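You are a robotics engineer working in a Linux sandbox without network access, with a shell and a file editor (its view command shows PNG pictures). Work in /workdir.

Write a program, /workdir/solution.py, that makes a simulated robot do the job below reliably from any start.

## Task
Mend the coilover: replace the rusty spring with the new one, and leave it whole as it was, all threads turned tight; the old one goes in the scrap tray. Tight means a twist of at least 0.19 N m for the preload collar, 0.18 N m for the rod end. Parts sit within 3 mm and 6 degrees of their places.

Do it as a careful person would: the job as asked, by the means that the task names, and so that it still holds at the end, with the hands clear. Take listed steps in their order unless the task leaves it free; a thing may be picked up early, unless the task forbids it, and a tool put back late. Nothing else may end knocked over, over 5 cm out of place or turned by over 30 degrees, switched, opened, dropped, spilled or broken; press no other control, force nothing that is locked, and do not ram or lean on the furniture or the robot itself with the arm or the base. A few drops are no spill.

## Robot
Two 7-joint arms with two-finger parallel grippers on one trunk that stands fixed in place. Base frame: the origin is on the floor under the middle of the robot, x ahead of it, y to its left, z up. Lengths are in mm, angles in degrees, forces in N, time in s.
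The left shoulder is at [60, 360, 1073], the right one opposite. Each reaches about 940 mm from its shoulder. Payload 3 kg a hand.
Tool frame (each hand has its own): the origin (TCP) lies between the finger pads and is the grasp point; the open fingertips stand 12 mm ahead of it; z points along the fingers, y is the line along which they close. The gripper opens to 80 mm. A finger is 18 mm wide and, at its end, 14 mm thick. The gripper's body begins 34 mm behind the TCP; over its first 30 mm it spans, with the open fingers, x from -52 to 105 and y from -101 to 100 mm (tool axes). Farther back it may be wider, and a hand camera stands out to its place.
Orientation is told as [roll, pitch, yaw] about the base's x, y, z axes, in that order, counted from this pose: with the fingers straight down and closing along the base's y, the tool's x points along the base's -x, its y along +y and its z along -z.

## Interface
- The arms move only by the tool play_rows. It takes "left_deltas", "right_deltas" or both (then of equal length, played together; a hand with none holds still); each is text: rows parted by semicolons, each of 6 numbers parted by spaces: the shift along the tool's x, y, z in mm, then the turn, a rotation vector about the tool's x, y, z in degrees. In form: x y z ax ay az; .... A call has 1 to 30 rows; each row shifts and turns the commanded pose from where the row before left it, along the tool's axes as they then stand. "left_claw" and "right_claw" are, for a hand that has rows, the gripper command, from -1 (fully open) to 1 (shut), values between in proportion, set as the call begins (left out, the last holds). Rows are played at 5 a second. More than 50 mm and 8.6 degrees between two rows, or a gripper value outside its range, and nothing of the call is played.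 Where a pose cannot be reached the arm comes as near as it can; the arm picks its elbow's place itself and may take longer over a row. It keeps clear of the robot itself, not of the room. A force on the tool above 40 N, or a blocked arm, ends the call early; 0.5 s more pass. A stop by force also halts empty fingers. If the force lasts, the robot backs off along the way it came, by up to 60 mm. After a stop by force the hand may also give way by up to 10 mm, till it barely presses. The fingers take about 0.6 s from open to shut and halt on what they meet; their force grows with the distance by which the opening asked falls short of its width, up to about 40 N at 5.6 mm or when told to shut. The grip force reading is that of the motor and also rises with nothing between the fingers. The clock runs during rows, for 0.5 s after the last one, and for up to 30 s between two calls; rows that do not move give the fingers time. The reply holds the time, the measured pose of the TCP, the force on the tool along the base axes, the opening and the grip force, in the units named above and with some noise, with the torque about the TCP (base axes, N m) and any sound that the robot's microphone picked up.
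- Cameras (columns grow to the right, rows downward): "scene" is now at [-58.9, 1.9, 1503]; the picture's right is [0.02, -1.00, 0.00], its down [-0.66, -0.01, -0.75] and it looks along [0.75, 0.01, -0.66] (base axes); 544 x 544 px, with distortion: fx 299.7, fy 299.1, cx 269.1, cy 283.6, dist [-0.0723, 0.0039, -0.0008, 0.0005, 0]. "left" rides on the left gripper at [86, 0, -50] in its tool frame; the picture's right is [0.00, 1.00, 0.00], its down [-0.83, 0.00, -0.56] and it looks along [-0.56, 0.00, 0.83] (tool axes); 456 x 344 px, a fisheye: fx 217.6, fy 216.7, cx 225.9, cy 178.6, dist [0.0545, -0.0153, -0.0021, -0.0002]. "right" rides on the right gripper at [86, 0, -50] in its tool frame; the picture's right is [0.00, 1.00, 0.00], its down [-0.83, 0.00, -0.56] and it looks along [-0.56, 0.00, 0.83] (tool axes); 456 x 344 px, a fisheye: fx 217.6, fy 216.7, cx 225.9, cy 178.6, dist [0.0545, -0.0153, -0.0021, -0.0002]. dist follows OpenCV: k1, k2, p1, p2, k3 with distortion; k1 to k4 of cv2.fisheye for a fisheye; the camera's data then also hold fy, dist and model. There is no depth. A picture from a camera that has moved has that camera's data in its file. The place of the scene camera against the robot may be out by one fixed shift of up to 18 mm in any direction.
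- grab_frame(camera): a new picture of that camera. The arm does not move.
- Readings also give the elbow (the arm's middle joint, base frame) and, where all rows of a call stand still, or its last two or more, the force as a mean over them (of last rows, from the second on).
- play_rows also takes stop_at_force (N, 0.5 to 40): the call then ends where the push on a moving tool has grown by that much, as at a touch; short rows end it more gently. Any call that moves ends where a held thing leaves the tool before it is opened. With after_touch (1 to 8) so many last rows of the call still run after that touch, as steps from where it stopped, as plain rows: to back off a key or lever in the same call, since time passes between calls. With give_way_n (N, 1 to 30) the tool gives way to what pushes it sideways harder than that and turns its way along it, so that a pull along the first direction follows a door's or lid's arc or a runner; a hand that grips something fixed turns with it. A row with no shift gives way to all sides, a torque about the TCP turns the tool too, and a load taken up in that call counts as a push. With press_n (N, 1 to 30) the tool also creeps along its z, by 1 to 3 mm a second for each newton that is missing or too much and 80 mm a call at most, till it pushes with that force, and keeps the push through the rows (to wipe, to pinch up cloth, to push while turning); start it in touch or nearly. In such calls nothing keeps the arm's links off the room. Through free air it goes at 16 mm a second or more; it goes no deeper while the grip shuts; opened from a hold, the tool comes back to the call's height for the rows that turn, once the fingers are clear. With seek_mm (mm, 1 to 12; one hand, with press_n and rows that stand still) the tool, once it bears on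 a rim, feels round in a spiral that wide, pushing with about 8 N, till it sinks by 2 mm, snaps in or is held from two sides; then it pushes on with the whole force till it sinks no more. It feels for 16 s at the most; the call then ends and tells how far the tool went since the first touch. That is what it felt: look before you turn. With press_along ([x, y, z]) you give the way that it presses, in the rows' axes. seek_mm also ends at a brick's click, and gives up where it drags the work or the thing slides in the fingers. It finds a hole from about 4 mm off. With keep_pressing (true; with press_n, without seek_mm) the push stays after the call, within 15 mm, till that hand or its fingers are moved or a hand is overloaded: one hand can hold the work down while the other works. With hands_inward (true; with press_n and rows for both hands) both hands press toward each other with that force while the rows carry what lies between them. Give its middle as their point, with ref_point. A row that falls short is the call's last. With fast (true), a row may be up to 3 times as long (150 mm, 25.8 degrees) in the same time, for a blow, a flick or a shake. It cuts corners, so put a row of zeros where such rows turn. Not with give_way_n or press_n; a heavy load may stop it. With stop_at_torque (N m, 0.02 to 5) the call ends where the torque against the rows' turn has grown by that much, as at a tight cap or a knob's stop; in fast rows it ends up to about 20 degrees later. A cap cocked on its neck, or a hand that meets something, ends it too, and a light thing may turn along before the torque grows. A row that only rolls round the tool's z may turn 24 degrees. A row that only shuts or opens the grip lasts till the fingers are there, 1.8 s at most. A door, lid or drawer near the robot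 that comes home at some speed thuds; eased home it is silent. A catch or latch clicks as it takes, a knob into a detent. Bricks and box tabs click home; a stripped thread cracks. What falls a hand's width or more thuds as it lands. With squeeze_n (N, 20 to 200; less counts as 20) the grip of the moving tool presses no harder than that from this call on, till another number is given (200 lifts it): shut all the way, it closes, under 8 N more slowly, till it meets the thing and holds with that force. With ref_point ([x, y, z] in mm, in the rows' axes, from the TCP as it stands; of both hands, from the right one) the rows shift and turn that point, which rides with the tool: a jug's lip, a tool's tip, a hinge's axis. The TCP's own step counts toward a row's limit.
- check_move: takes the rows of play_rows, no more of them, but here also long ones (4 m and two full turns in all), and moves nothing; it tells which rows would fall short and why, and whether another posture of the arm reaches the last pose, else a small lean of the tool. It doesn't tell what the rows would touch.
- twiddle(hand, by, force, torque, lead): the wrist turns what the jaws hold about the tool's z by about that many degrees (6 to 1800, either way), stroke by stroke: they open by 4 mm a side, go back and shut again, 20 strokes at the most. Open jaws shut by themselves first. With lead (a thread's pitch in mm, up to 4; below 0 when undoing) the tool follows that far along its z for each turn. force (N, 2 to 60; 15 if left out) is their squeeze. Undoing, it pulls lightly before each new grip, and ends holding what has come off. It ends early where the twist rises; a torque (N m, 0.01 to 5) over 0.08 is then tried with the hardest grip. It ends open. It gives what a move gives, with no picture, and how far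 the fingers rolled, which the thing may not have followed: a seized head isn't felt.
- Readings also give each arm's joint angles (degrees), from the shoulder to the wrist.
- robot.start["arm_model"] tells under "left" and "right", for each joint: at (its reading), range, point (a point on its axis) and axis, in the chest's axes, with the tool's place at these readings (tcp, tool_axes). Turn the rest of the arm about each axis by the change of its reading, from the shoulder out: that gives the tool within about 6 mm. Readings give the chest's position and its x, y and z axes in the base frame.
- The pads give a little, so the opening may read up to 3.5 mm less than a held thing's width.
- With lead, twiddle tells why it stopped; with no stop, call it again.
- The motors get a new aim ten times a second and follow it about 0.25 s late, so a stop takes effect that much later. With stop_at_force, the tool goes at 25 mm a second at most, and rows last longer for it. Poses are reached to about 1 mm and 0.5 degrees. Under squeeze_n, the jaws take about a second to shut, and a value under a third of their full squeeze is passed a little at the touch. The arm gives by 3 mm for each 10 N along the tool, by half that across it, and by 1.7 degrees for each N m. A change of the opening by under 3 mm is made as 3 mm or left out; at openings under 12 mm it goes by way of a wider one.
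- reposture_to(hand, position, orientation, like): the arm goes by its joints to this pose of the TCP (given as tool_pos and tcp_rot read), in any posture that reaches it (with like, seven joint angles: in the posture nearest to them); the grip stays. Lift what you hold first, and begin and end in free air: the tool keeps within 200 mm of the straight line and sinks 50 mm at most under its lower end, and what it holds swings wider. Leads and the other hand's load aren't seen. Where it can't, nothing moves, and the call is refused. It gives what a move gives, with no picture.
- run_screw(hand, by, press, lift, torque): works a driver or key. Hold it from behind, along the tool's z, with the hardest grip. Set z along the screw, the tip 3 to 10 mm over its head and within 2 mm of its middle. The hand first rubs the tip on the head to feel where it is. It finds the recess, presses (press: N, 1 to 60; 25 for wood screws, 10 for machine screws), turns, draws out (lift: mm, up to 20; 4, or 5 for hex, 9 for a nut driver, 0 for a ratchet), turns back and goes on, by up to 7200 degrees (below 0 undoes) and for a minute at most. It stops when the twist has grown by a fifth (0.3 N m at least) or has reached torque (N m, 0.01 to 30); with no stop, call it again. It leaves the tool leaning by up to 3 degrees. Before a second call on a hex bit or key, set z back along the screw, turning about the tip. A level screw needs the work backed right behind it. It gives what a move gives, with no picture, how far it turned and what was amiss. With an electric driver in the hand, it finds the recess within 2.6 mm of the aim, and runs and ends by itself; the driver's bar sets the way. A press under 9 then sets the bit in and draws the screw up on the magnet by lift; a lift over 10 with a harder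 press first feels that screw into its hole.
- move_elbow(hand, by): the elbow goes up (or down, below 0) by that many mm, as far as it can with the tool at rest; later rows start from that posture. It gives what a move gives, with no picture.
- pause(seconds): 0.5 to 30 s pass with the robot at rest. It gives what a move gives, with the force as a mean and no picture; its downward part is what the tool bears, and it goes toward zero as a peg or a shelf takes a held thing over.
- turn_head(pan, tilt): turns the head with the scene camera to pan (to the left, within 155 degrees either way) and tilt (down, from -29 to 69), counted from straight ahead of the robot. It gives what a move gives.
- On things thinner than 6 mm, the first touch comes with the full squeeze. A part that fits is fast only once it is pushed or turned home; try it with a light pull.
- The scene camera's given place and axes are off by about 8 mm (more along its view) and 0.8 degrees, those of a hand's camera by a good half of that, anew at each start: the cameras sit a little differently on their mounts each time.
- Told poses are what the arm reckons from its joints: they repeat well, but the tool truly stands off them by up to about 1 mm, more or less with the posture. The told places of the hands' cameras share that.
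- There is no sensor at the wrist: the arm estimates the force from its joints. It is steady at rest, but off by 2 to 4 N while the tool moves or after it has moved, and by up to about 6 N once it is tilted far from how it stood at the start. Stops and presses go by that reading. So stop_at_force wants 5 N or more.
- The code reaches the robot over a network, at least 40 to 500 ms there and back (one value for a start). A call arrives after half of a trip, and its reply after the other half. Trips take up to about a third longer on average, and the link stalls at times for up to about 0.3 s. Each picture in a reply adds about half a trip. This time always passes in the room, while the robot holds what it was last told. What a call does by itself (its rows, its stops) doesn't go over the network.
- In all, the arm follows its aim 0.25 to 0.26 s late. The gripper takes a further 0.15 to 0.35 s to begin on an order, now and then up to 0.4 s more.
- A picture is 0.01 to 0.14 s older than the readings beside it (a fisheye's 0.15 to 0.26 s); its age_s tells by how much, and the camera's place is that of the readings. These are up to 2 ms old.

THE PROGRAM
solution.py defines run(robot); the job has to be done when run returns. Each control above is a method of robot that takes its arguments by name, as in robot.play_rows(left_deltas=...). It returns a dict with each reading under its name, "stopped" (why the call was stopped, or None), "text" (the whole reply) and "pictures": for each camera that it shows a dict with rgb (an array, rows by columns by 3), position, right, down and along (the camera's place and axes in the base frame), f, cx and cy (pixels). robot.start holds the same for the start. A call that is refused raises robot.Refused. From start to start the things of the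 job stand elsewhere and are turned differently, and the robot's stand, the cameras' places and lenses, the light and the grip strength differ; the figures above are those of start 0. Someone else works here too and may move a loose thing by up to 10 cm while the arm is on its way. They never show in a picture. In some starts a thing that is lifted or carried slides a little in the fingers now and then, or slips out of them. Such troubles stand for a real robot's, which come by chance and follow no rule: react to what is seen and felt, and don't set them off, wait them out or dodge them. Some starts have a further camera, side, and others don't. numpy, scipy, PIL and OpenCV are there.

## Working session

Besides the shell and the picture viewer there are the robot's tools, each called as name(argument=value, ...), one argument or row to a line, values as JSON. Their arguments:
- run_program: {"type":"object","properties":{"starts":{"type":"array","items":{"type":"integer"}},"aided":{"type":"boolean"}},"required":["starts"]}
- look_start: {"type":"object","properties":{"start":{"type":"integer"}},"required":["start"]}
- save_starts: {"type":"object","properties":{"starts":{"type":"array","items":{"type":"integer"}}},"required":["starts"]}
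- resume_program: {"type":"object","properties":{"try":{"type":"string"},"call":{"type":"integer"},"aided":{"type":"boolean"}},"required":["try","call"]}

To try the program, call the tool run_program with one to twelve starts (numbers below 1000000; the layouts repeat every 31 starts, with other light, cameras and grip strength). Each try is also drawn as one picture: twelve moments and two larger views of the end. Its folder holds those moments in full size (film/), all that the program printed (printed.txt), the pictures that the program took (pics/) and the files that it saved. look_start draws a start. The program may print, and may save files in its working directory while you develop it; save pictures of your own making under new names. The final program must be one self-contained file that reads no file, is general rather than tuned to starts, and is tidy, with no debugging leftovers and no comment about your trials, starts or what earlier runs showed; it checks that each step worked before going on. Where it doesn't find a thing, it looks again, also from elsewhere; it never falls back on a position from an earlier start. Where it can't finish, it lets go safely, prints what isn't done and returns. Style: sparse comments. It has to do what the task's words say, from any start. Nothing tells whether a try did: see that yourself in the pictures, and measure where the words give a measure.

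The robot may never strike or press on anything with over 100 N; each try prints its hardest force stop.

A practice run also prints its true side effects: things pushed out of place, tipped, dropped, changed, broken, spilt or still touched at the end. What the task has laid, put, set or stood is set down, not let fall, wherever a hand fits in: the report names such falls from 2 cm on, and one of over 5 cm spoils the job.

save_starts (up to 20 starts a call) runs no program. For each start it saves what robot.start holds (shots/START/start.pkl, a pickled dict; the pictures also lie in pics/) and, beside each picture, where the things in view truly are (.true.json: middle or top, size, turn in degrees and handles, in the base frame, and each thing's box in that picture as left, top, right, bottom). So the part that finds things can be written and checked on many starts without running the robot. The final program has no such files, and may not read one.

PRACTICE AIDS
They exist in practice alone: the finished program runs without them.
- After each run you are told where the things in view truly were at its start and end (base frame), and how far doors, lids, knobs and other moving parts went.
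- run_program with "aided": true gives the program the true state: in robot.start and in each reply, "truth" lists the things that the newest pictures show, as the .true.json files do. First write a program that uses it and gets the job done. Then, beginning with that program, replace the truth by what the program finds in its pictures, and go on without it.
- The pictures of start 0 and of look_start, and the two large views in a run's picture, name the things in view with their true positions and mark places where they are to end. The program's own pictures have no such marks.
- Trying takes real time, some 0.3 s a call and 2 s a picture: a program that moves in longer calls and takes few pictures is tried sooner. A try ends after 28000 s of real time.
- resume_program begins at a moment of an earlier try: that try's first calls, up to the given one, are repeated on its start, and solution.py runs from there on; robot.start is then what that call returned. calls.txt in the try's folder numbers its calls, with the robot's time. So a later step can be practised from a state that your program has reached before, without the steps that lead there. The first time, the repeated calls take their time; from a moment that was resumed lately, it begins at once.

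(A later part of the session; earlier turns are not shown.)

```bash
cd /workdir && cat src/60_job.py src/70_steps.py
```

```text
class Handler:
    """Finds, takes, carries and sets down loose parts."""

    def __init__(self, robot):
        self.robot, self.arm = robot, Arm(robot)
        self.bench = self.held = None
        self.not_at, self.blocked = [], []

    @property
    def part(self):
        return self.arm.pose @ self.hold

    def check_grip(self):
        if self.held and self.arm.gap < 3:
            name, self.bench.where[self.held], self.held = self.held, self.part, None
            self.fell(name)
            raise Retry(f'the {name} slipped out of the fingers')

    def fell(self, name):
        self.last_seen[name] = self.bench.where.pop(name)

    def move(self, *stations, **options):
        done = self.arm.move(*stations, **options)
        self.check_grip()
        return done

    def feel(self, goal, force=6):
        done = self.arm.feel(goal, force)
        self.check_grip()
        return done

    def travel(self, goal, gap=None, then=()):
        """Go to goal clear of everything; False if there is no such way, or none on to the poses in then."""
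        bench, start = self.bench, self.arm.pose
        obstacles = bench.obstacles()
        load = apply(self.hold, MODELS[self.held].cloud) if self.held else None

        def room(T):
            return bench.room(obstacles, T, max(gap or 0, self.arm.gap), load)

        needed = [min(room(T), 20) - 2 for T in (start, goal)]

        def is_free(T):
            away = [n + 0.25 * norm(at(T) - at(end)) for n, end in zip(needed, (start, goal))]
            return stretch(T) < REACH + 3 and room(T) > min(20, *away) - 1

        low, high = sorted([start[2, 3], goal[2, 3]])
        refused = 0
        for height in [(low + high) / 2, *np.arange(high, bench.level + 430, 35)]:
            vias = [within_reach(raised(T, height - T[2, 3]), 3) for T in (start, goal) if T[2, 3] < height - 1]
            if height < low + 60 and low < bench.level + 120 and height < high:
                continue
            if all(map(is_free, self.arm.path(vias + [goal], 15, 8))):
                if self.arm.can([*vias, goal, *then]):
                    if not self.move(*vias, goal, gap=gap):
                        raise Retry('the arm was stopped on its way')
                    return True
                refused += 1
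                if refused == 2:
                    break
        return False

    def vantages(self, place):
        bench = self.bench
        around = [place] + [at(bench.rig) + d for d in ([-150, -60, 0], [0, -220, 0], [-20, 160, 0], [-200, -330, 0])]
        for height, turns in ((270, (0, 70)), (330, (-50, 140))):
            for target in around:
                for yaw in bearing(target - SHOULDER) + np.array(turns):
                    T = hand([*target[:2], bench.level + height], yaw, 8)
                    yield within_reach(T @ frame(70 * X))

    def recognise(self, name, views):
        """Whether the views show the part; its pose is noted if they do."""
        bench, proof = self.bench, MODELS[name].proof
        known = bench.where.get(name)
        last = self.last_seen.get(name) if known is None else known
        T, quality = None, 0
        if last is not None and bench.on_damper(last):
            T, quality = bench.on_axis(name, views, (0, 6) if known is None else [known[2, 3] - bench.home(name)[2, 3]])
        elif known is not None:
            T, quality = bench.match(name, known, views)
        if quality < proof:
            T, quality = bench.on_bench(name, views, self.not_at)
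        if quality >= proof:
            bench.where[name] = T
        return quality >= proof

    def locate(self, name):
        """Look for a part whose place isn't known, from one side after another."""
        if name in self.bench.where:
            return
        views = []
        for T in self.vantages(at(self.last_seen.get(name, self.bench.rig))):
            if self.travel(T, None if self.held else 80):
                views.append(self.arm.look())
                if len(views) > 1 and self.recognise(name, views[-2:]):
                    return
        self.not_at = []
        raise Retry(f'the {name} is nowhere to be seen')

    def confirm(self, name):
        """Look at the part anew, and begin again if it is no longer about where it was."""
        before = self.bench.where[name]
        if not self.recognise(name, [self.arm.look()]):
            self.not_at.append(apply(before, MODELS[name].middle))
            self.fell(name)
            raise Retry(f'the {name} is not where it was')
        now = self.bench.where[name]
        twins = [now @ turn(a * Z) for a in (FACES if name == END else [0])]
        now = self.bench.where[name] = min(twins, key=lambda T: norm(turn_of(inv(before) @ T)))
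        ends = [0 * Z, 2 * MODELS[name].middle]
        if norm(apply(now, ends) - apply(before, ends), axis=1).max() > 10:
            raise Retry(f'the {name} has moved')

    def effort(self, obstacles, T, gap, rise):
        """How awkward it is to work at this tool pose and to rise from it; inf if it can't be done."""
        lean, far = 180 - tilt(T), max(stretch(T), stretch(raised(T, rise)))
        if abs(T[2, 1]) > 0.2 or lean > 70 or far > REACH or abs(twist_of(T)) > TWIST:
            return np.inf
        room = min(self.bench.room(obstacles, raised(T, h), gap) for h in (0, 20, 45))
        if room < 0:
            return np.inf
        return lean / 40 + abs(twist_of(T) + 43) / 100 + 8 * abs(T[2, 1]) + 3 * ramp(room, 20, 0) + ramp(far, 700, REACH)

    def placings(self, name, hold, gap, goals):
        """The goals that can be served with the part held like this, easiest first."""
        obstacles = self.bench.obstacles(name)
        rated = [(self.effort(obstacles, goal @ inv(hold), gap, self.bench.lift(name, goal)), goal) for goal in goals]
        return [goal for effort, goal in sorted(rated, key=itemgetter(0)) if effort < np.inf]

    def pick(self, name, choices, goals):
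        """Grip the part so that it can be brought to one of the goals; False if no grasp allows that."""
        bench, T = self.bench, self.bench.where[name]
        obstacles, rise = bench.obstacles(name), max(bench.lift(name, T), 40)
        rated = [(self.effort(obstacles, T @ g.pose, opening(g.width), rise)
                  + sum(5 * np.allclose(T @ g.pose, B, atol=[0.3, 0.3, 0.3, 8]) for B in self.blocked), g) for g in choices]
        usable = (g for effort, g in sorted(rated, key=itemgetter(0))
                  if effort < np.inf and self.placings(name, inv(g.pose), opening(g.width), goals))
        for grasp in islice(usable, 10):
            if self.travel(raised(T @ grasp.pose, 40), opening(grasp.width), [T @ grasp.pose]):
                self.close_on(name, grasp)
                return True
        return False

    def close_on(self, name, grasp):
        arm, where = self.arm, self.bench.where

        def aim():
            self.confirm(name)
            spins = np.array(FACES) if name == END else np.arange(360)
            return min((where[name] @ turn(a * Z) @ grasp.pose for a in spins), key=lambda T: -np.trace(inv(T) @ arm.pose))

        T = aim()
        arm.move(frame([*at(T)[:2], arm.pose[2, 3]], T[:3, :3]))
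        if arm.feel(raised(T, 3)):
            T = aim()
            arm.feel(raised(T, 2.5))
            if not arm.feel(raised(T, -4 * grasp.touch)):
                arm.move(raised(arm.pose, 0.9))
        if norm(at(arm.pose) - at(T)) > 4.6:
            self.blocked.append(T)
            raise Retry(f'the fingers met something on the way to the {name}')
        arm.jaws(0)
        if not -4 < arm.gap - grasp.width < 1.5:
            self.blocked.append(T)
            arm.jaws(opening(grasp.width))
            raise Retry(f'the fingers did not close on the {name} as they should')
        offset = at(inv(T) @ arm.pose) * [1, 0, 1]
        self.hold = frame(-offset) @ inv(T) @ where.pop(name)
        self.held, self.width, self.slid, self.not_at = name, grasp.width, False, []
        self.sighting = self.gauge(self.hold, arm.look())
        if name != END:
            self.hold = self.sighting[0]

    def gauge(self, hold, view, doubt=1):
        """The held part's pose in the tool's frame, and how well it fits."""
        x, y, z = view.tool[:3, :3].T
        T = view.tool @ hold
        turns = [2 * doubt * y] + [x, 4 * T[:3, 2]] * (self.held in (NEW, OLD))
        T, quality = fit(MODELS[self.held], T, [view], [doubt * x, 0.5 * y, doubt * z], turns, (4 * doubt, 4, 3))
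        return inv(view.tool) @ T, quality

    def has_slid(self):
        """Look at the held part; whether it has shifted in the fingers since the last look."""
        view, (before, reference) = self.arm.look(), self.sighting
        now, quality = self.gauge(before, view)
        if quality < 0.7 * reference:
            slides = grid([-8, 0, 8], [0], [-4, 4, 11, 18])
            far = max((self.gauge(frame(s) @ before, view, 3) for s in slides), key=itemgetter(1))
            if far[1] > 1.2 * quality:
                now, quality = far
        hull = MODELS[self.held].hull
        shift = norm(view.project(apply(view.tool @ now, hull)) - view.project(apply(view.tool @ before, hull)), axis=1)
        if shift.mean() < 2:
            return False
        self.hold, self.sighting, self.slid = now, (now, quality), True
        return True

    def lift_off(self):
        if not self.move(raised(self.arm.pose, self.bench.lift(self.held, self.part)), step=10):
            raise Retry(f'the {self.held} does not come free')

    def carry(self, goals):
        """Bring the held part over the easiest of the goals, and return that goal."""
        name = self.held
        for _ in range(4):
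            for goal in self.placings(name, self.hold, opening(self.width), goals)[:12]:
                T = goal @ inv(self.hold)
                if self.travel(raised(T, self.bench.lift(name, goal)), then=[T]):
                    break
            else:
                break
            if not self.has_slid():
                return goal
        raise Retry(f'the {name} cannot be brought to its place as it is held')

    def lower(self, goal, beyond=4):
        """Lower the held part until it touches; how far above the goal that is."""
        self.feel(raised(goal, -beyond) @ inv(self.hold))
        return self.part[2, 3] - goal[2, 3]

    def release(self):
        self.bench.where[self.held], self.held = self.part, None
        self.arm.jaws(opening(self.width))
        self.arm.move(within_reach(raised(self.arm.pose, 40), 0), step=15)

    def set_down(self, goals):
        name = self.held
        for _ in range(3):
            goal = self.carry(goals)
            if abs(self.lower(goal, 7)) < 5.5 and not self.has_slid():
                self.release()
                self.bench.where[name] = goal
                return
            self.lift_off()
        raise Retry(f'the {name} does not come to rest where it should')

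    def stagings(self, name, T):
        """Goals at a free spot: first upright, then resting as at T and pointing away from the robot."""
        model, spot = MODELS[name], self.bench.free_spot(name)
        yield [frame(spot) @ turn(a * Z) for a in AROUND]
        if tilt(T) > 45:
            ways = {END: [90], SEAT: AROUND}.get(name, [90, 270])
            spins = FACES if name == END else range(0, 360, 5) if name != SEAT else [0]
            yield [frame(spot) @ turn((bearing(spot - SHOULDER) - a) * Z) @ model.rests[1] @ turn(s * Z)
                   for a in ways for s in spins]

    def take(self, name, goals):
        """Grip the part for fitting it at one of the goals, regrasping by way of the bench where needed."""
        for _ in range(4):
            self.locate(name)
            if self.pick(name, FITTING[name], goals):
                return
            for staged in self.stagings(name, self.bench.where[name]):
                if self.pick(name, SHIFTING[name], staged):
                    self.lift_off()
                    self.set_down(staged)
                    break
            else:
                self.fell(name)
                break
        raise Retry(f'no grip on the {name} is within reach')

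    def clear_hand(self):
        """Put down whatever is held, and get the fingers out from among the things."""
        if self.held:
            self.has_slid()
            self.lift_off()
            for staged in self.stagings(self.held, self.part):
                if self.placings(self.held, self.hold, opening(self.width), staged):
                    return self.set_down(staged)
        elif self.bench:
            self.arm.move(within_reach(raised(self.arm.pose, 30), 0), step=15)


def opening(width):
    return min(width + 28, 80)


class Mechanic(Handler):
    """The steps of the repair."""

    def __init__(self, robot):
        super().__init__(robot)
        self.last_seen, self.views = {}, []

    def stow_left_arm(self):
        here = frame(self.robot.start['left_tool_pos']) @ turn(180 * Y)
        step = apply(inv(here), [480, 380, 1200]) / 10
        self.robot.play_rows(left_deltas=rows_text([[*step, 0, 0, 0]] * 10))

    def find_seat(self, views):
        """The spring seat, told from other gold things by the rusty spring under it."""
        model = MODELS[SEAT]
        layers = [np.dstack([view.colours['gold'] * view.clear, view.clear]) for view in views]
        places = grid(range(500, 980, 8), range(-700, 200, 8), range(820, 1040, 8))
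        for T in search(model, [np.eye(4)], places, views, layers):
            T, quality = fit(model, T, views, 4 * np.eye(3))
            below = at(T) - np.outer(range(20, 90, 5), Z)
            if quality > 0.15 and max(sample(view.colours['rust'], view.project(below)).mean() for view in views) > 0.3:
                return T

    def add_view(self, T):
        if self.arm.can([T]):
            self.arm.move(T, gap=80)
            self.views.append(self.arm.look())

    def recalibrate(self):
        trim = calibrate(self.views)
        if trim is None:
            raise Retry('the pictures have too little in common to calibrate the camera')
        self.arm.trim = trim

    def survey(self):
        self.bench, self.views, seat = None, [], None
        for y, yaw, lean in ((-420, 75, 20), (-250, 10, 0), (-60, -55, 20), (-560, 0, 10), (60, 40, 10), (-300, 10, 30)):
            self.add_view(hand([640, y, 1120], yaw, lean))
            if len(self.views) >= 3:
                self.recalibrate()
                seat = self.find_seat(self.views)
                if seat is not None:
                    break
        else:
            raise Retry('the coilover is nowhere to be seen')
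        wide, ahead = len(self.views), bearing(at(seat) - SHOULDER)
        for yaw, lean in ((0, 30), (160, 0), (80, 0), (-90, 0)):
            self.add_view(within_reach(hand(at(seat) + 95 * Z, ahead + yaw, lean) @ frame(-lean * Z), 3))
        self.recalibrate()
        near = self.views[wide:]
        seat, quality = fit(MODELS[SEAT], seat, near, 3 * np.eye(3), reaches=(12, 4, 3))
        if len(near) < 2 or quality < 0.15:
            raise Retry('the coilover cannot be seen from close by')
        rigs = [raised(seat, -HOME[SEAT]) @ turn(a * Z) for a in range(-90, 90, 15)]
        bench = Bench(max((fit(PLATE, T, self.views, [], [6 * Z], (8, 3)) for T in rigs), key=itemgetter(1))[0])
        end, quality = bench.on_axis(END, near, [0])
        if quality < 0.25:
            raise Retry('the rod end cannot be made out')
        self.bench, self.heading = bench, bearing(end[:, 0])
        bench.where.update({SEAT: seat, END: end, OLD: bench.on_axis(OLD, near[:1], [0])[0]})
        bench.chart(self.views)
        for name in (NEW, TRAY):
            if not self.recognise(name, self.views[:wide]):
                self.locate(name)

    def eye_pose(self, height, yaw):
        """The tool pose that grips the rod end when it stands this high over its home."""
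        return hand(at(self.bench.home(END)) + (height + FITTING[END][0].pose[2, 3]) * Z, yaw)

    def eye_yaw(self, heading, low):
        """The tool yaw that meets the eye's faces, within half a turn above this twist of the wrist."""
        low += middle_yaw(at(self.bench.rig))
        return low + (heading - low) % 180

    def reach_eye(self, low):
        """Grip the rod end on the rod; returns its height over its home and the tool's yaw."""
        bench = self.bench
        for rise in (40, 25, 0):
            end = bench.where[END]
            height, yaw = end[2, 3] - bench.home(END)[2, 3], self.eye_yaw(bearing(end[:, 0]), low)
            low = yaw - middle_yaw(at(bench.rig)) - 90
            T = self.eye_pose(height + rise, yaw)
            if not (self.travel(T, 40) if rise == 40 else self.feel(T)):
                raise Retry('the fingers do not get down to the rod end')
            if rise == 40:
                self.confirm(END)
        self.grip_eye()
        return height, yaw

    def grip_eye(self):
        self.arm.jaws(0)
        if not 9 < self.arm.gap < 13.5:
            self.arm.jaws(40)
            raise Retry('the fingers did not close on the faces of the rod end')

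    def regrip(self, height, yaw, back):
        """Let go of the eye at this yaw, swing back and grip it again."""
        arm = self.arm
        arm.move(self.eye_pose(height, yaw), gap=40)
        arm.roll(back, rise=0)
        self.grip_eye()

    def is_caught(self):
        """Raise the gripped rod end a little; whether the damper, which stands loose, rises with it."""
        arm = self.arm
        seat, _ = fit(MODELS[SEAT], self.bench.where[SEAT], [arm.look()], [2 * X, 2 * Y])
        arm.play([[0, 0, -3, 0, 0, 0]] * 2 + 2 * arm.REST)
        lifted, _ = fit(MODELS[SEAT], raised(seat, 2), [arm.look()], [0.2 * X, 0.2 * Y, 3 * Z], reaches=(12, 4, 3))
        caught = lifted[2, 3] - seat[2, 3] > 1.5
        if caught:
            arm.play([[0, 0, 3, 0, 0, 0]] * 2)
        return caught

    def is_off(self, name):
        self.locate(name)
        return not self.bench.on_damper(self.bench.where[name])

    def parking(self, name):
        return next(self.stagings(name, np.eye(4)))

    def remove_end(self):
        if self.is_off(END):
            return
        height, yaw = self.reach_eye(-TWIST - 3)
        angle = self.eye_yaw(yaw + 90, -20) - yaw  # puts the end of the thread in the middle of a stroke
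        for _ in range(24):
            if not self.arm.roll(angle):
                self.arm.jaws(40)
                raise Retry('the rod end does not turn')
            height, yaw = height + angle / 360 * PITCH, yaw + angle
            if height > THREAD - 1.2 and not self.is_caught():
                break
            angle = 180 if yaw - 180 > middle_yaw(at(self.bench.rig)) - TWIST else 0
            self.regrip(height, yaw, -angle)
            yaw, angle = yaw - angle, angle or 180
        else:
            self.arm.jaws(40)
            raise Retry('the rod end does not come off')
        del self.bench.where[END]
        self.held, self.hold, self.width = END, inv(FITTING[END][0].pose), FITTING[END][0].width
        self.sighting = self.gauge(self.hold, self.arm.look())
        self.lift_off()
        self.set_down(self.parking(END))

    def remove_seat(self):
        if not self.is_off(SEAT):
            goals = self.parking(SEAT)
            self.take(SEAT, goals)
            self.lift_off()
            self.set_down(goals)

    def guide_is_down(self):
        """Whether the white guide still covers the top of the red collar."""
        view, collar = self.arm.look(), at(self.bench.home(OLD))
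        top = ring(23, -1.5)
        top = top[top @ unit((at(view.camera) - collar) * [1, 1, 0]) > 10]
        return sample(view.colours['red'], view.project(collar + top)).mean() < 0.25

    def shed_guide(self):
        """Raise the rusty spring, shaking off the guide if that sticks in its foot."""
        start = self.arm.pose
        for height in (22, 50):
            self.move(raised(start, height), step=6)
            for radius, level in ((2, 18), (2.5, 12), (3, 20), (3.5, 8), (4, 16), (0, 0)):
                if self.guide_is_down():
                    break
                self.move(*[frame(d) @ start for d in ring(radius, level, 4)[[0, 2, 1, 3, 0, 2, 1, 3]]], step=6)
                if not radius:
                    self.release()
                    raise Retry('the spring guide stays stuck in the rusty spring')
                self.move(raised(start, level), raised(start, height), step=6)

    def in_tray(self, T):
        return (abs(apply(inv(self.bench.where[TRAY]) @ T, MODELS[OLD].hull))[:, :2] < [60, 85]).all()

    def tray_goals(self):
        tray = self.bench.where[TRAY]
        spots = sorted(apply(tray, grid([-14, 0, 14], [-36, -18, 0, 18, 36], [3])),
                       key=lambda p: norm(p - SHOULDER) + 0.02 * norm(p - at(tray)) ** 2)
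        others = cKDTree(self.bench.obstacles(OLD).data[:, :2])
        spot = max(spots, key=lambda p: min(others.query(p[:2])[0], 38))
        return [frame(spot) @ turn(a * Z) for a in AROUND]

    def scrap_spring(self):
        if self.is_off(OLD) and self.in_tray(self.bench.where[OLD]):
            return
        self.locate(TRAY)
        self.take(OLD, self.tray_goals())
        if self.bench.on_damper(self.part):
            self.shed_guide()
        self.lift_off()
        self.carry(self.tray_goals())
        if not self.recognise(TRAY, [self.arm.look()]):
            self.fell(TRAY)
            self.locate(TRAY)
        self.set_down(self.tray_goals())
        self.confirm(OLD)
        if not self.in_tray(self.bench.where[OLD]):
            raise Retry('the rusty spring is not in the tray')

    def is_home(self, name):
        T = self.bench.where[name]
        return norm(apply(T, MODELS[name].middle) - apply(self.bench.home(name), MODELS[name].middle)) < 2.5

    def slide_on(self, name):
        """Fit a part that drops over the damper's rod."""
        bench = self.bench
        self.locate(name)
        if self.is_home(name):
            return
        goals = [bench.home(name) @ turn(a * Z) for a in AROUND]
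        self.take(name, goals)
        self.lift_off()
        goal = self.carry(goals)
        if name == NEW and self.lower(goal, -25) < 27:
            self.has_slid()
        for shift in np.r_[[0 * Z], ring(1.5, 0, 4), ring(3, 0, 6, 30)]:
            self.move(frame(shift + (self.part[2, 3] - goal[2, 3] + 1) * Z) @ goal @ inv(self.hold))
            if self.lower(frame(shift) @ goal) < 1.5:
                break
            if self.has_slid():
                raise Retry(f'the {name} slid in the fingers')
        else:
            raise Retry(f'the {name} does not go down to its place')
        self.release()
        self.confirm(name)
        if not self.is_home(name):
            raise Retry(f'the {name} does not sit in its place')

    def start_end(self):
        """Set the rod end on the rod and turn it until the thread has caught."""
        bench, arm = self.bench, self.arm
        if not self.is_off(END):
            return
        yaw = self.eye_yaw(self.heading + 70, 0)
        goals = [self.eye_pose(THREAD, yaw) @ inv(g.pose) for g in FITTING[END]]
        self.take(END, goals)
        self.lift_off()
        goal = self.carry(goals)
        if self.slid:
            raise Retry('the rod end slid in the fingers')
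        rod, quality = fit(ROD, raised(bench.rig, ROD_TIP - 9), [arm.look()], [X, Y])
        for shift in np.r_[[0 * Z] * 2, ring(1.5, 0, 4)]:
            self.move(frame(shift + 6 * Z) @ goal @ inv(self.hold))
            if abs(self.lower(frame(shift) @ goal) - 0.5) < 2.5 and not self.has_slid():
                angle = -twist_of(arm.pose) - TWIST
                arm.play([[0, 0, 1.5, 0, 0, 0]])
                arm.roll(angle, step=12)
                self.check_grip()
                if self.is_caught():
                    return self.release()
            self.move(raised(arm.pose, 6))
            if self.has_slid() or self.slid:
                break
        raise Retry('the thread of the rod end does not catch')

    def tighten(self):
        raise NotImplementedError

    def attempt(self, step):
        for _ in range(8):
            try:
                if self.held:
                    self.clear_hand()
                step()
                return True
            except Retry as trouble:
                print(f'Trying again: {trouble}.')
                if not self.held:
                    self.clear_hand()
        return False

    def steps(self):
        return [('find the coilover, the new spring and the tray', self.survey),
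                ('take off the rod end', self.remove_end),
                ('take off the spring seat', self.remove_seat),
                ('put the rusty spring in the tray', self.scrap_spring),
                ('fit the new spring', lambda: self.slide_on(NEW)),
                ('refit the spring seat', lambda: self.slide_on(SEAT)),
                ('refit the rod end', self.start_end),
                ('tighten the rod end', self.tighten)]


def run(robot):
    mechanic = Mechanic(robot)
    mechanic.stow_left_arm()
    steps = mechanic.steps()
    while steps and mechanic.attempt(steps[0][1]):
        steps.pop(0)
    print('Not done: ' + '; '.join(name for name, _ in steps) + '.' if steps else 'The coilover is mended.')
```

```bash
cd /workdir && cat tmp/dev.py tmp/x_tight.py tmp/build.py
```

```text
# ---- dev hooks
import pickle as _pk, sys as _sys, time as _time, traceback as _tb, builtins as _bi
np.set_printoptions(precision=1, suppress=True, linewidth=200)
_N={NEW:'spring',OLD:'rusty spring',SEAT:'top spring seat',END:'rod end',TRAY:'scrap tray'}
class _D: n=0; calls=0; t=0; truth={}; f=None; m=None; last=None
def _log(*a):
    if _D.f is None: _D.f=open('log.txt','w')
    _bi.print('[%3d %5.0f]'%(_D.calls,_D.t),*a,file=_D.f,flush=True)
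def print(*a): _log('>>>',*a); _bi.print(*a)
def _ps(name,T):
    if T is None: return 'None'
    c=apply(T,MODELS[name].middle); s='%s yaw %.0f tilt %.0f'%(c,bearing(T[:,0]),tilt(T)); t=_D.truth.get(_N[name])
    return s+(' ERR %s (yaw %.0f tilt %d)'%(c-t['centre'],t['yaw'],t['tilt']) if t else '')
class _Robot:
    def __init__(s,r): s._r=r; s.start=r.start; s.Refused=r.Refused
    def __getattr__(s,k):
        def f(**kw):
            _D.calls+=1; r=getattr(s._r,k)(**kw); _D.t=r.get('time',_D.t)
            if k=='grab_frame': _D.raw=r.get('truth'); _D.truth={t['name']:t for t in r.get('truth') or []}
            elif k=='check_move':
                if 'every row' not in r['text']: _log('   check:',r['text'][:170])
            else:
                _D.last=r
                ex=[l[:110] for l in r['text'].split('\n') if not l.startswith(('left_','right_','chest','head','time','right joints','left joints'))]
                _log('     .',r['right_tool_pos'],r['right_tcp_rot'],'F',r['right_contact_force'],'Tz',r['right_ft_torque'][2],'gap',r['right_finger_gap'],'q',np.rint(r['right_joint angles']).astype(int),*ex)
            return r
        return f
def _wrap(cls,name,after=None,before=None):
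    f=getattr(cls,name)
    def g(self,*a,**k):
        if before: _log(name,before(self,*a))
        r=f(self,*a,**k)
        if after: _log('  ',name,after(self,r,*a))
        return r
    setattr(cls,name,g)
def _saved(s,v):
    _D.n+=1; fr=_sys._getframe(2); tag='%03d_%s'%(_D.n,fr.f_code.co_name)
    _pk.dump(dict(pic=v.picture,truth=_D.raw,p=at(s.pose),R=s.pose[:3,:3],gap=s.gap,trim=s.trim),open(tag+'.pkl','wb')); return tag
_wrap(Arm,'look',_saved)
_wrap(Bench,'on_axis',lambda s,r,n,*a:'%s q %.2f %s'%(n,r[1],_ps(n,r[0])))
_wrap(Bench,'on_bench',lambda s,r,n,*a:'%s q %.2f %s'%(n,r[1],_ps(n,r[0])))
_wrap(Bench,'free_spot',lambda s,r,*a:r)
_m=Bench.match
def _match(s,n,T,v):
    r=_m(s,n,T,v)
    if _sys._getframe(1).f_code.co_name not in ('on_bench','<genexpr>'): _log('   match %s q %.2f %s'%(n,r[1],_ps(n,r[0])))
    return r
Bench.match=_match
_g=Handler.gauge
def _gauge(s,h,v,doubt=1):
    r=_g(s,h,v,doubt)
    if doubt==1: _log('   gauge q %.2f'%r[1],at(r[0]),'turn',turn_of(r[0]@inv(h)),_ps(s.held,v.tool@r[0]))
    return r
Handler.gauge=_gauge
_wrap(Handler,'has_slid',lambda s,r:'%s hold %s %s'%(r,at(s.hold),_ps(s.held,s.part)))
_wrap(Handler,'lower',lambda s,r,*a:'%.1f'%r)
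_wrap(Handler,'close_on',before=lambda s,n,g:'%s grasp %s lean %.0f twist %.0f'%(n,at(g.pose),180-tilt(s.arm.pose),twist_of(s.arm.pose)))
_wrap(Mechanic,'recalibrate',lambda s,r:str(np.round(s.arm.trim,2).tolist()))
_wrap(Mechanic,'is_caught',lambda s,r:r)
_wrap(Mechanic,'guide_is_down',lambda s,r:(r,_D.truth.get('spring guide',{}).get('centre')))
def _state(m,tag):
    d={k:v for k,v in m.__dict__.items() if k not in('robot','arm','views','bench')}
    _pk.dump((d,m.bench and {k:(np.float32(v) if k in('cells','space') else v) for k,v in m.bench.__dict__.items()},m.arm.trim),open('state_%s.pk'%tag,'wb'))
_at=Mechanic.attempt
def _attempt(s,step):
    _D.m=s; _log('=====STEP',getattr(step,'__name__','')); _state(s,'%03d'%_D.calls); return _at(s,step)
Mechanic.attempt=_attempt
_run=run
def run(robot):
    try: _run(_Robot(robot))
    except Exception: print(_tb.format_exc()[-900:])
    _log('END cpu %.0f'%_time.process_time())

def _tighten(self):
    arm=self.arm
    height,yaw=self.reach_eye(-20)
    _log('TIGHT start',height,yaw)
    total=0
    for k in range(14):
        room=yaw-middle_yaw(at(self.bench.rig))+TWIST; angle=min(180,room)
        if height>1.5:
            ok=arm.roll(-angle,stop_at_torque=0.6); yaw=twist_of(arm.pose)+middle_yaw(at(arm.pose)); height-=angle/360*PITCH
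        else:
            g0=arm.gap; done=False
            for j in range(int(angle/6)):
                arm.roll(-6); yaw-=6; height-=6/360*PITCH
                my=twist_of(arm.pose)+middle_yaw(at(arm.pose))
                _log('TW cmd %.1f wind %.2f Tz %.2f gap %.1f h %.2f'%(yaw,my-yaw,arm.torque,arm.gap,height))
                if arm.gap>g0+0.9: done=True; break
            if done: break
        self.regrip(height,yaw,180); yaw+=180
    arm.look(); _log(_D.truth['rod end'],_D.truth['damper'],_D.truth['top spring seat'])
    arm.jaws(40); arm.move(raised(arm.pose,40)); self.confirm(END)
Mechanic.tighten=_tighten
import glob,sys
s=''.join(open(f).read() for f in sorted(glob.glob('/workdir/src/*.py')))
for extra in sys.argv[1:]: s+=open('/workdir/tmp/%s.py'%extra).read()
open('/workdir/solution.py','w').write(s); exec(compile(s,'solution.py','exec'),{}); print(len(s.split('\n')),'lines')
```

run_program(
  starts=[2],
  aided=true,
)

```text
start 2: the program ran to its end; ended at 296 s after 188 calls; force stops 0; side effects: none; picture: runs/015_start2/film.png
truly, at the start (base frame, mm): damper middle [808.0, -130.0, 850.0], turned -90.0 degrees; spring guide middle [808.0, -130.0, 822.0], turned -89.0 degrees; bump stop middle [808.0, -130.0, 893.0], turned -90.0 degrees; spring middle [652.0, -166.0, 793.0], turned -59.0 degrees; top spring seat middle [808.0, -130.0, 929.0], turned -90.0 degrees; preload collar middle [808.0, -130.0, 810.0], turned -90.0 degrees; rod end middle [808.0, -130.0, 960.0], turned -90.0 degrees; rusty spring middle [808.0, -130.0, 872.0], turned -90.0 degrees; scrap top [822.0, 85.0, 744.0], turned -90.0 degrees
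truly, at the end (base frame, mm): damper middle [807.0, -130.0, 850.0], turned -90.0 degrees; spring guide middle [807.0, -129.0, 822.0], turned -87.0 degrees; bump stop middle [807.0, -130.0, 894.0], turned -89.0 degrees; spring middle [652.0, -166.0, 793.0], turned -59.0 degrees; top spring seat middle [807.0, -129.0, 929.0], turned -89.0 degrees; preload collar middle [807.0, -130.0, 810.0], turned -90.0 degrees; rod end middle [681.0, -321.0, 761.0], turned 180.0 degrees; rusty spring middle [807.0, -129.0, 872.0], turned -87.0 degrees; scrap top [822.0, 85.0, 744.0], turned -90.0 degrees; scrap tray middle [822.0, 85.0, 760.0], turned -90.0 degrees; peg board middle [793.0, -420.0, 749.0], turned -90.0 degrees; leaflet middle [1150.0, 62.0, 873.0], turned -93.0 degrees
Trying again: the fingers did not close on the spring seat as they should.
Trying again: the fingers did not close on the spring seat as they should.
Trying again: the fingers did not close on the spring seat as they should.
Trying again: the fingers did not close on the spring seat as they should.
Trying again: the fingers did not close on the spring seat as they should.
Trying again: the fingers did not close on the spring seat as they should.
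Trying again: the fingers did not close on the spring seat as they should.
Trying again: the fingers did not close on the spring seat as they should.
Not done: take off the spring seat; put the rusty spring in the tray; fit the new spring; refit the spring seat; refit the rod end; tighten the rod end.
```

```bash
cd /workdir && grep -v '\]      \.' runs/015_start2/log.txt | head -60 | cut -c1-220; echo; grep -n 'close_on' runs/015_start2/log.txt | head -3; awk '/close_on/{c++} c==1' runs/015_start2/log.txt | cut -c1-260 | head -30
```

```text
[  1     3] =====STEP survey
[  4     6]    look 001_add_view
[  7    10]    look 002_add_view
[ 10    14]    look 003_add_view
[ 10    14]    recalibrate [0.5, -2.05, 0.49, -0.13, 0.12, -0.0]
[ 13    19]    look 004_add_view
[ 16    25]    look 005_add_view
[ 19    28]    look 006_add_view
[ 22    34]    look 007_add_view
[ 22    34]    recalibrate [0.58, -2.77, -1.87, -0.11, 0.11, 0.01]
[ 22    34]    on_axis rod end q 0.46 [ 806.9 -129.7  957.8] yaw 89 tilt 0 ERR [-1.1  0.3 -2.2] (yaw -90 tilt 0)
[ 22    34]    on_axis rusty spring q 0.15 [ 806.6 -129.5  865.2] yaw 122 tilt 0 ERR [-1.4  0.5 -6.8] (yaw -90 tilt 0)
[ 22    34]    on_bench new spring q 0.48 [ 650.7 -165.4  790.7] yaw -59 tilt 0 ERR [-1.3  0.6 -2.3] (yaw -59 tilt 0)
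[ 22    34]    on_bench scrap tray q 0.45 [821.4  86.5 756.5] yaw -180 tilt 0 ERR [-0.6  1.5 -3.5] (yaw -90 tilt 0)
[ 22    34] =====STEP remove_end
[ 25    46]    look 008_confirm
[ 25    46]    on_axis rod end q 0.44 [ 807.1 -129.5  958.3] yaw 89 tilt 0 ERR [-0.9  0.5 -1.7] (yaw -90 tilt 0)
[ 62   112]    look 009_is_caught
[ 64   114]    look 010_is_caught
[ 65   116]    is_caught True
[ 70   123]    look 011_is_caught
[ 72   125]    look 012_is_caught
[ 73   126]    is_caught True
[ 78   133]    look 013_is_caught
[ 80   135]    look 014_is_caught
[ 81   136]    is_caught True
[ 86   143]    look 015_is_caught
[ 88   145]    look 016_is_caught
[ 88   145]    is_caught False
[ 89   145]    look 017_remove_end
[ 89   145]    gauge q 0.43 [-0.6 -0.2 31. ] turn [0.  0.1 0. ] [ 805.9 -129.8  972.6] yaw 179 tilt 0 ERR [-0.1  0.2 -1.4] (yaw -1 tilt 0)
[ 90   147]    free_spot [ 680. -320.  737.]
[ 93   154]    look 018_has_slid
[ 93   154]    gauge q 0.53 [ 0.4  0.5 31.6] turn [-0.   0.8  0. ] [ 680.7 -320.5  782.3] yaw 0 tilt 1 ERR [-0.3  0.5 -1.7] (yaw -180 tilt 0)
[ 93   154]    has_slid True hold [ 0.4  0.5 31.6] [ 680.7 -320.5  782.3] yaw 0 tilt 1 ERR [-0.3  0.5 -1.7] (yaw -180 tilt 0)
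[ 96   156]    look 019_has_slid
[ 96   156]    gauge q 0.58 [ 0.6  0.7 31.8] turn [-0.   0.4 -0. ] [ 679.4 -319.4  783.5] yaw -0 tilt 0 ERR [-0.6  0.6 -2.5] (yaw 180 tilt 1)
[ 96   156]    has_slid False hold [ 0.4  0.5 31.6] [ 679.5 -319.6  783.7] yaw -0 tilt 0 ERR [-0.5  0.4 -2.3] (yaw 180 tilt 1)
[ 97   158]    lower 1.1
[ 98   158]    look 020_has_slid
[ 98   158]    gauge q 0.54 [ 1.   0.8 31.8] turn [-0.  1. -0.] [ 680.2 -318.8  759.3] yaw -0 tilt 1 ERR [-0.8  0.2 -1.7] (yaw 180 tilt 0)
[ 98   158]    has_slid False hold [ 0.4  0.5 31.6] [ 680.4 -319.   759.5] yaw -0 tilt 0 ERR [-0.6 -0.  -1.5] (yaw 180 tilt 0)
[100   162] =====STEP remove_seat
[100   162]    free_spot [630.  20. 737.]
[102   165] close_on spring seat grasp [ 0.   0.  23.6] lean 0 twist -45
[103   165]    look 021_confirm
[103   165]    on_axis spring seat q 0.34 [ 806.7 -128.5  926.5] yaw 1 tilt 0 ERR [-1.3  1.5 -2.5] (yaw -90 tilt 0)
[106   169]    look 022_confirm
[106   169]    on_axis spring seat q 0.48 [ 806.4 -128.9  926.8] yaw 1 tilt 0 ERR [-1.6  1.1 -2.2] (yaw -90 tilt 0)
[110   175] >>> Trying again: the fingers did not close on the spring seat as they should.
[111   177]    free_spot [630.  20. 737.]
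[113   179] close_on spring seat grasp [ 0.   0.  23.6] lean 0 twist -14
[114   179]    look 023_confirm
[114   179]    on_axis spring seat q 0.43 [ 806.2 -128.9  927.2] yaw 1 tilt 0 ERR [-1.8  0.1 -1.8] (yaw -90 tilt 0)
[117   184]    look 024_confirm
[117   184]    on_axis spring seat q 0.51 [ 806.1 -129.2  927.2] yaw 3 tilt 0 ERR [-1.9 -0.2 -1.8] (yaw -90 tilt 0)
[121   190] >>> Trying again: the fingers did not close on the spring seat as they should.
[122   192]    free_spot [630.  20. 737.]
[124   195] close_on spring seat grasp [ 0.   0.  23.6] lean 0 twist -73
[125   195]    look 025_confirm

116:[102   165] close_on spring seat grasp [ 0.   0.  23.6] lean 0 twist -45
131:[113   179] close_on spring seat grasp [ 0.   0.  23.6] lean 0 twist -14
146:[124   195] close_on spring seat grasp [ 0.   0.  23.6] lean 0 twist -73
[102   165] close_on spring seat grasp [ 0.   0.  23.6] lean 0 twist -45
[103   165]    look 021_confirm
[103   165]    on_axis spring seat q 0.34 [ 806.7 -128.5  926.5] yaw 1 tilt 0 ERR [-1.3  1.5 -2.5] (yaw -90 tilt 0)
[104   166]      . [806.5, -129.0, 982.4] [0.2, -0.2, 15.0] F [-0.4, -0.1, 0.1] Tz -0.29 gap 56.0 q [ 10  53  15  52 -12  76   6]
[105   169]      . [806.5, -128.6, 943.1] [0.0, 0.1, 14.9] F [0.0, 0.2, 1.1] Tz -0.13 gap 56.0 q [ 10  54  14  55 -12  72   7]
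[106   169]    look 022_confirm
[106   169]    on_axis spring seat q 0.48 [ 806.4 -128.9  926.8] yaw 1 tilt 0 ERR [-1.6  1.1 -2.2] (yaw -90 tilt 0)
[107   171]      . [806.5, -129.5, 943.5] [0.0, 0.1, 14.4] F [0.0, 0.3, 0.8] Tz -0.07 gap 56.0 q [ 10  54  14  55 -12  72   7]
[108   172]      . [806.6, -128.4, 936.9] [0.0, 0.1, 14.9] F [0.8, -0.3, 0.5] Tz -0.06 gap 56.0 q [ 10  55  14  55 -12  72   7]
[109   174]      . [806.4, -129.3, 937.9] [-0.1, -0.1, 14.8] F [0.9, -0.8, 2.4] Tz 0.08 gap 50.4 q [ 10  54  14  55 -12  71   7]
[110   175]      . [806.5, -129.1, 936.6] [-0.1, -0.1, 14.8] F [0.1, 0.7, 0.5] Tz 0.08 gap 56.4 q [ 10  55  14  55 -12  71   7]
[110   175] >>> Trying again: the fingers did not close on the spring seat as they should.
[111   177]      . [806.1, -128.2, 966.9] [-0.1, -0.1, 14.8] F [0.0, 0.5, 0.3] Tz -0.28 gap 56.4 q [ 10  53  14  53 -12  75   7]
[111   177]    free_spot [630.  20. 737.]
[113   179]      . [806.4, -129.2, 980.8] [0.0, 0.3, 45.8] F [0.4, -0.6, 0.2] Tz -0.16 gap 56.4 q [  8  54  18  50 -15  78 -23]
```

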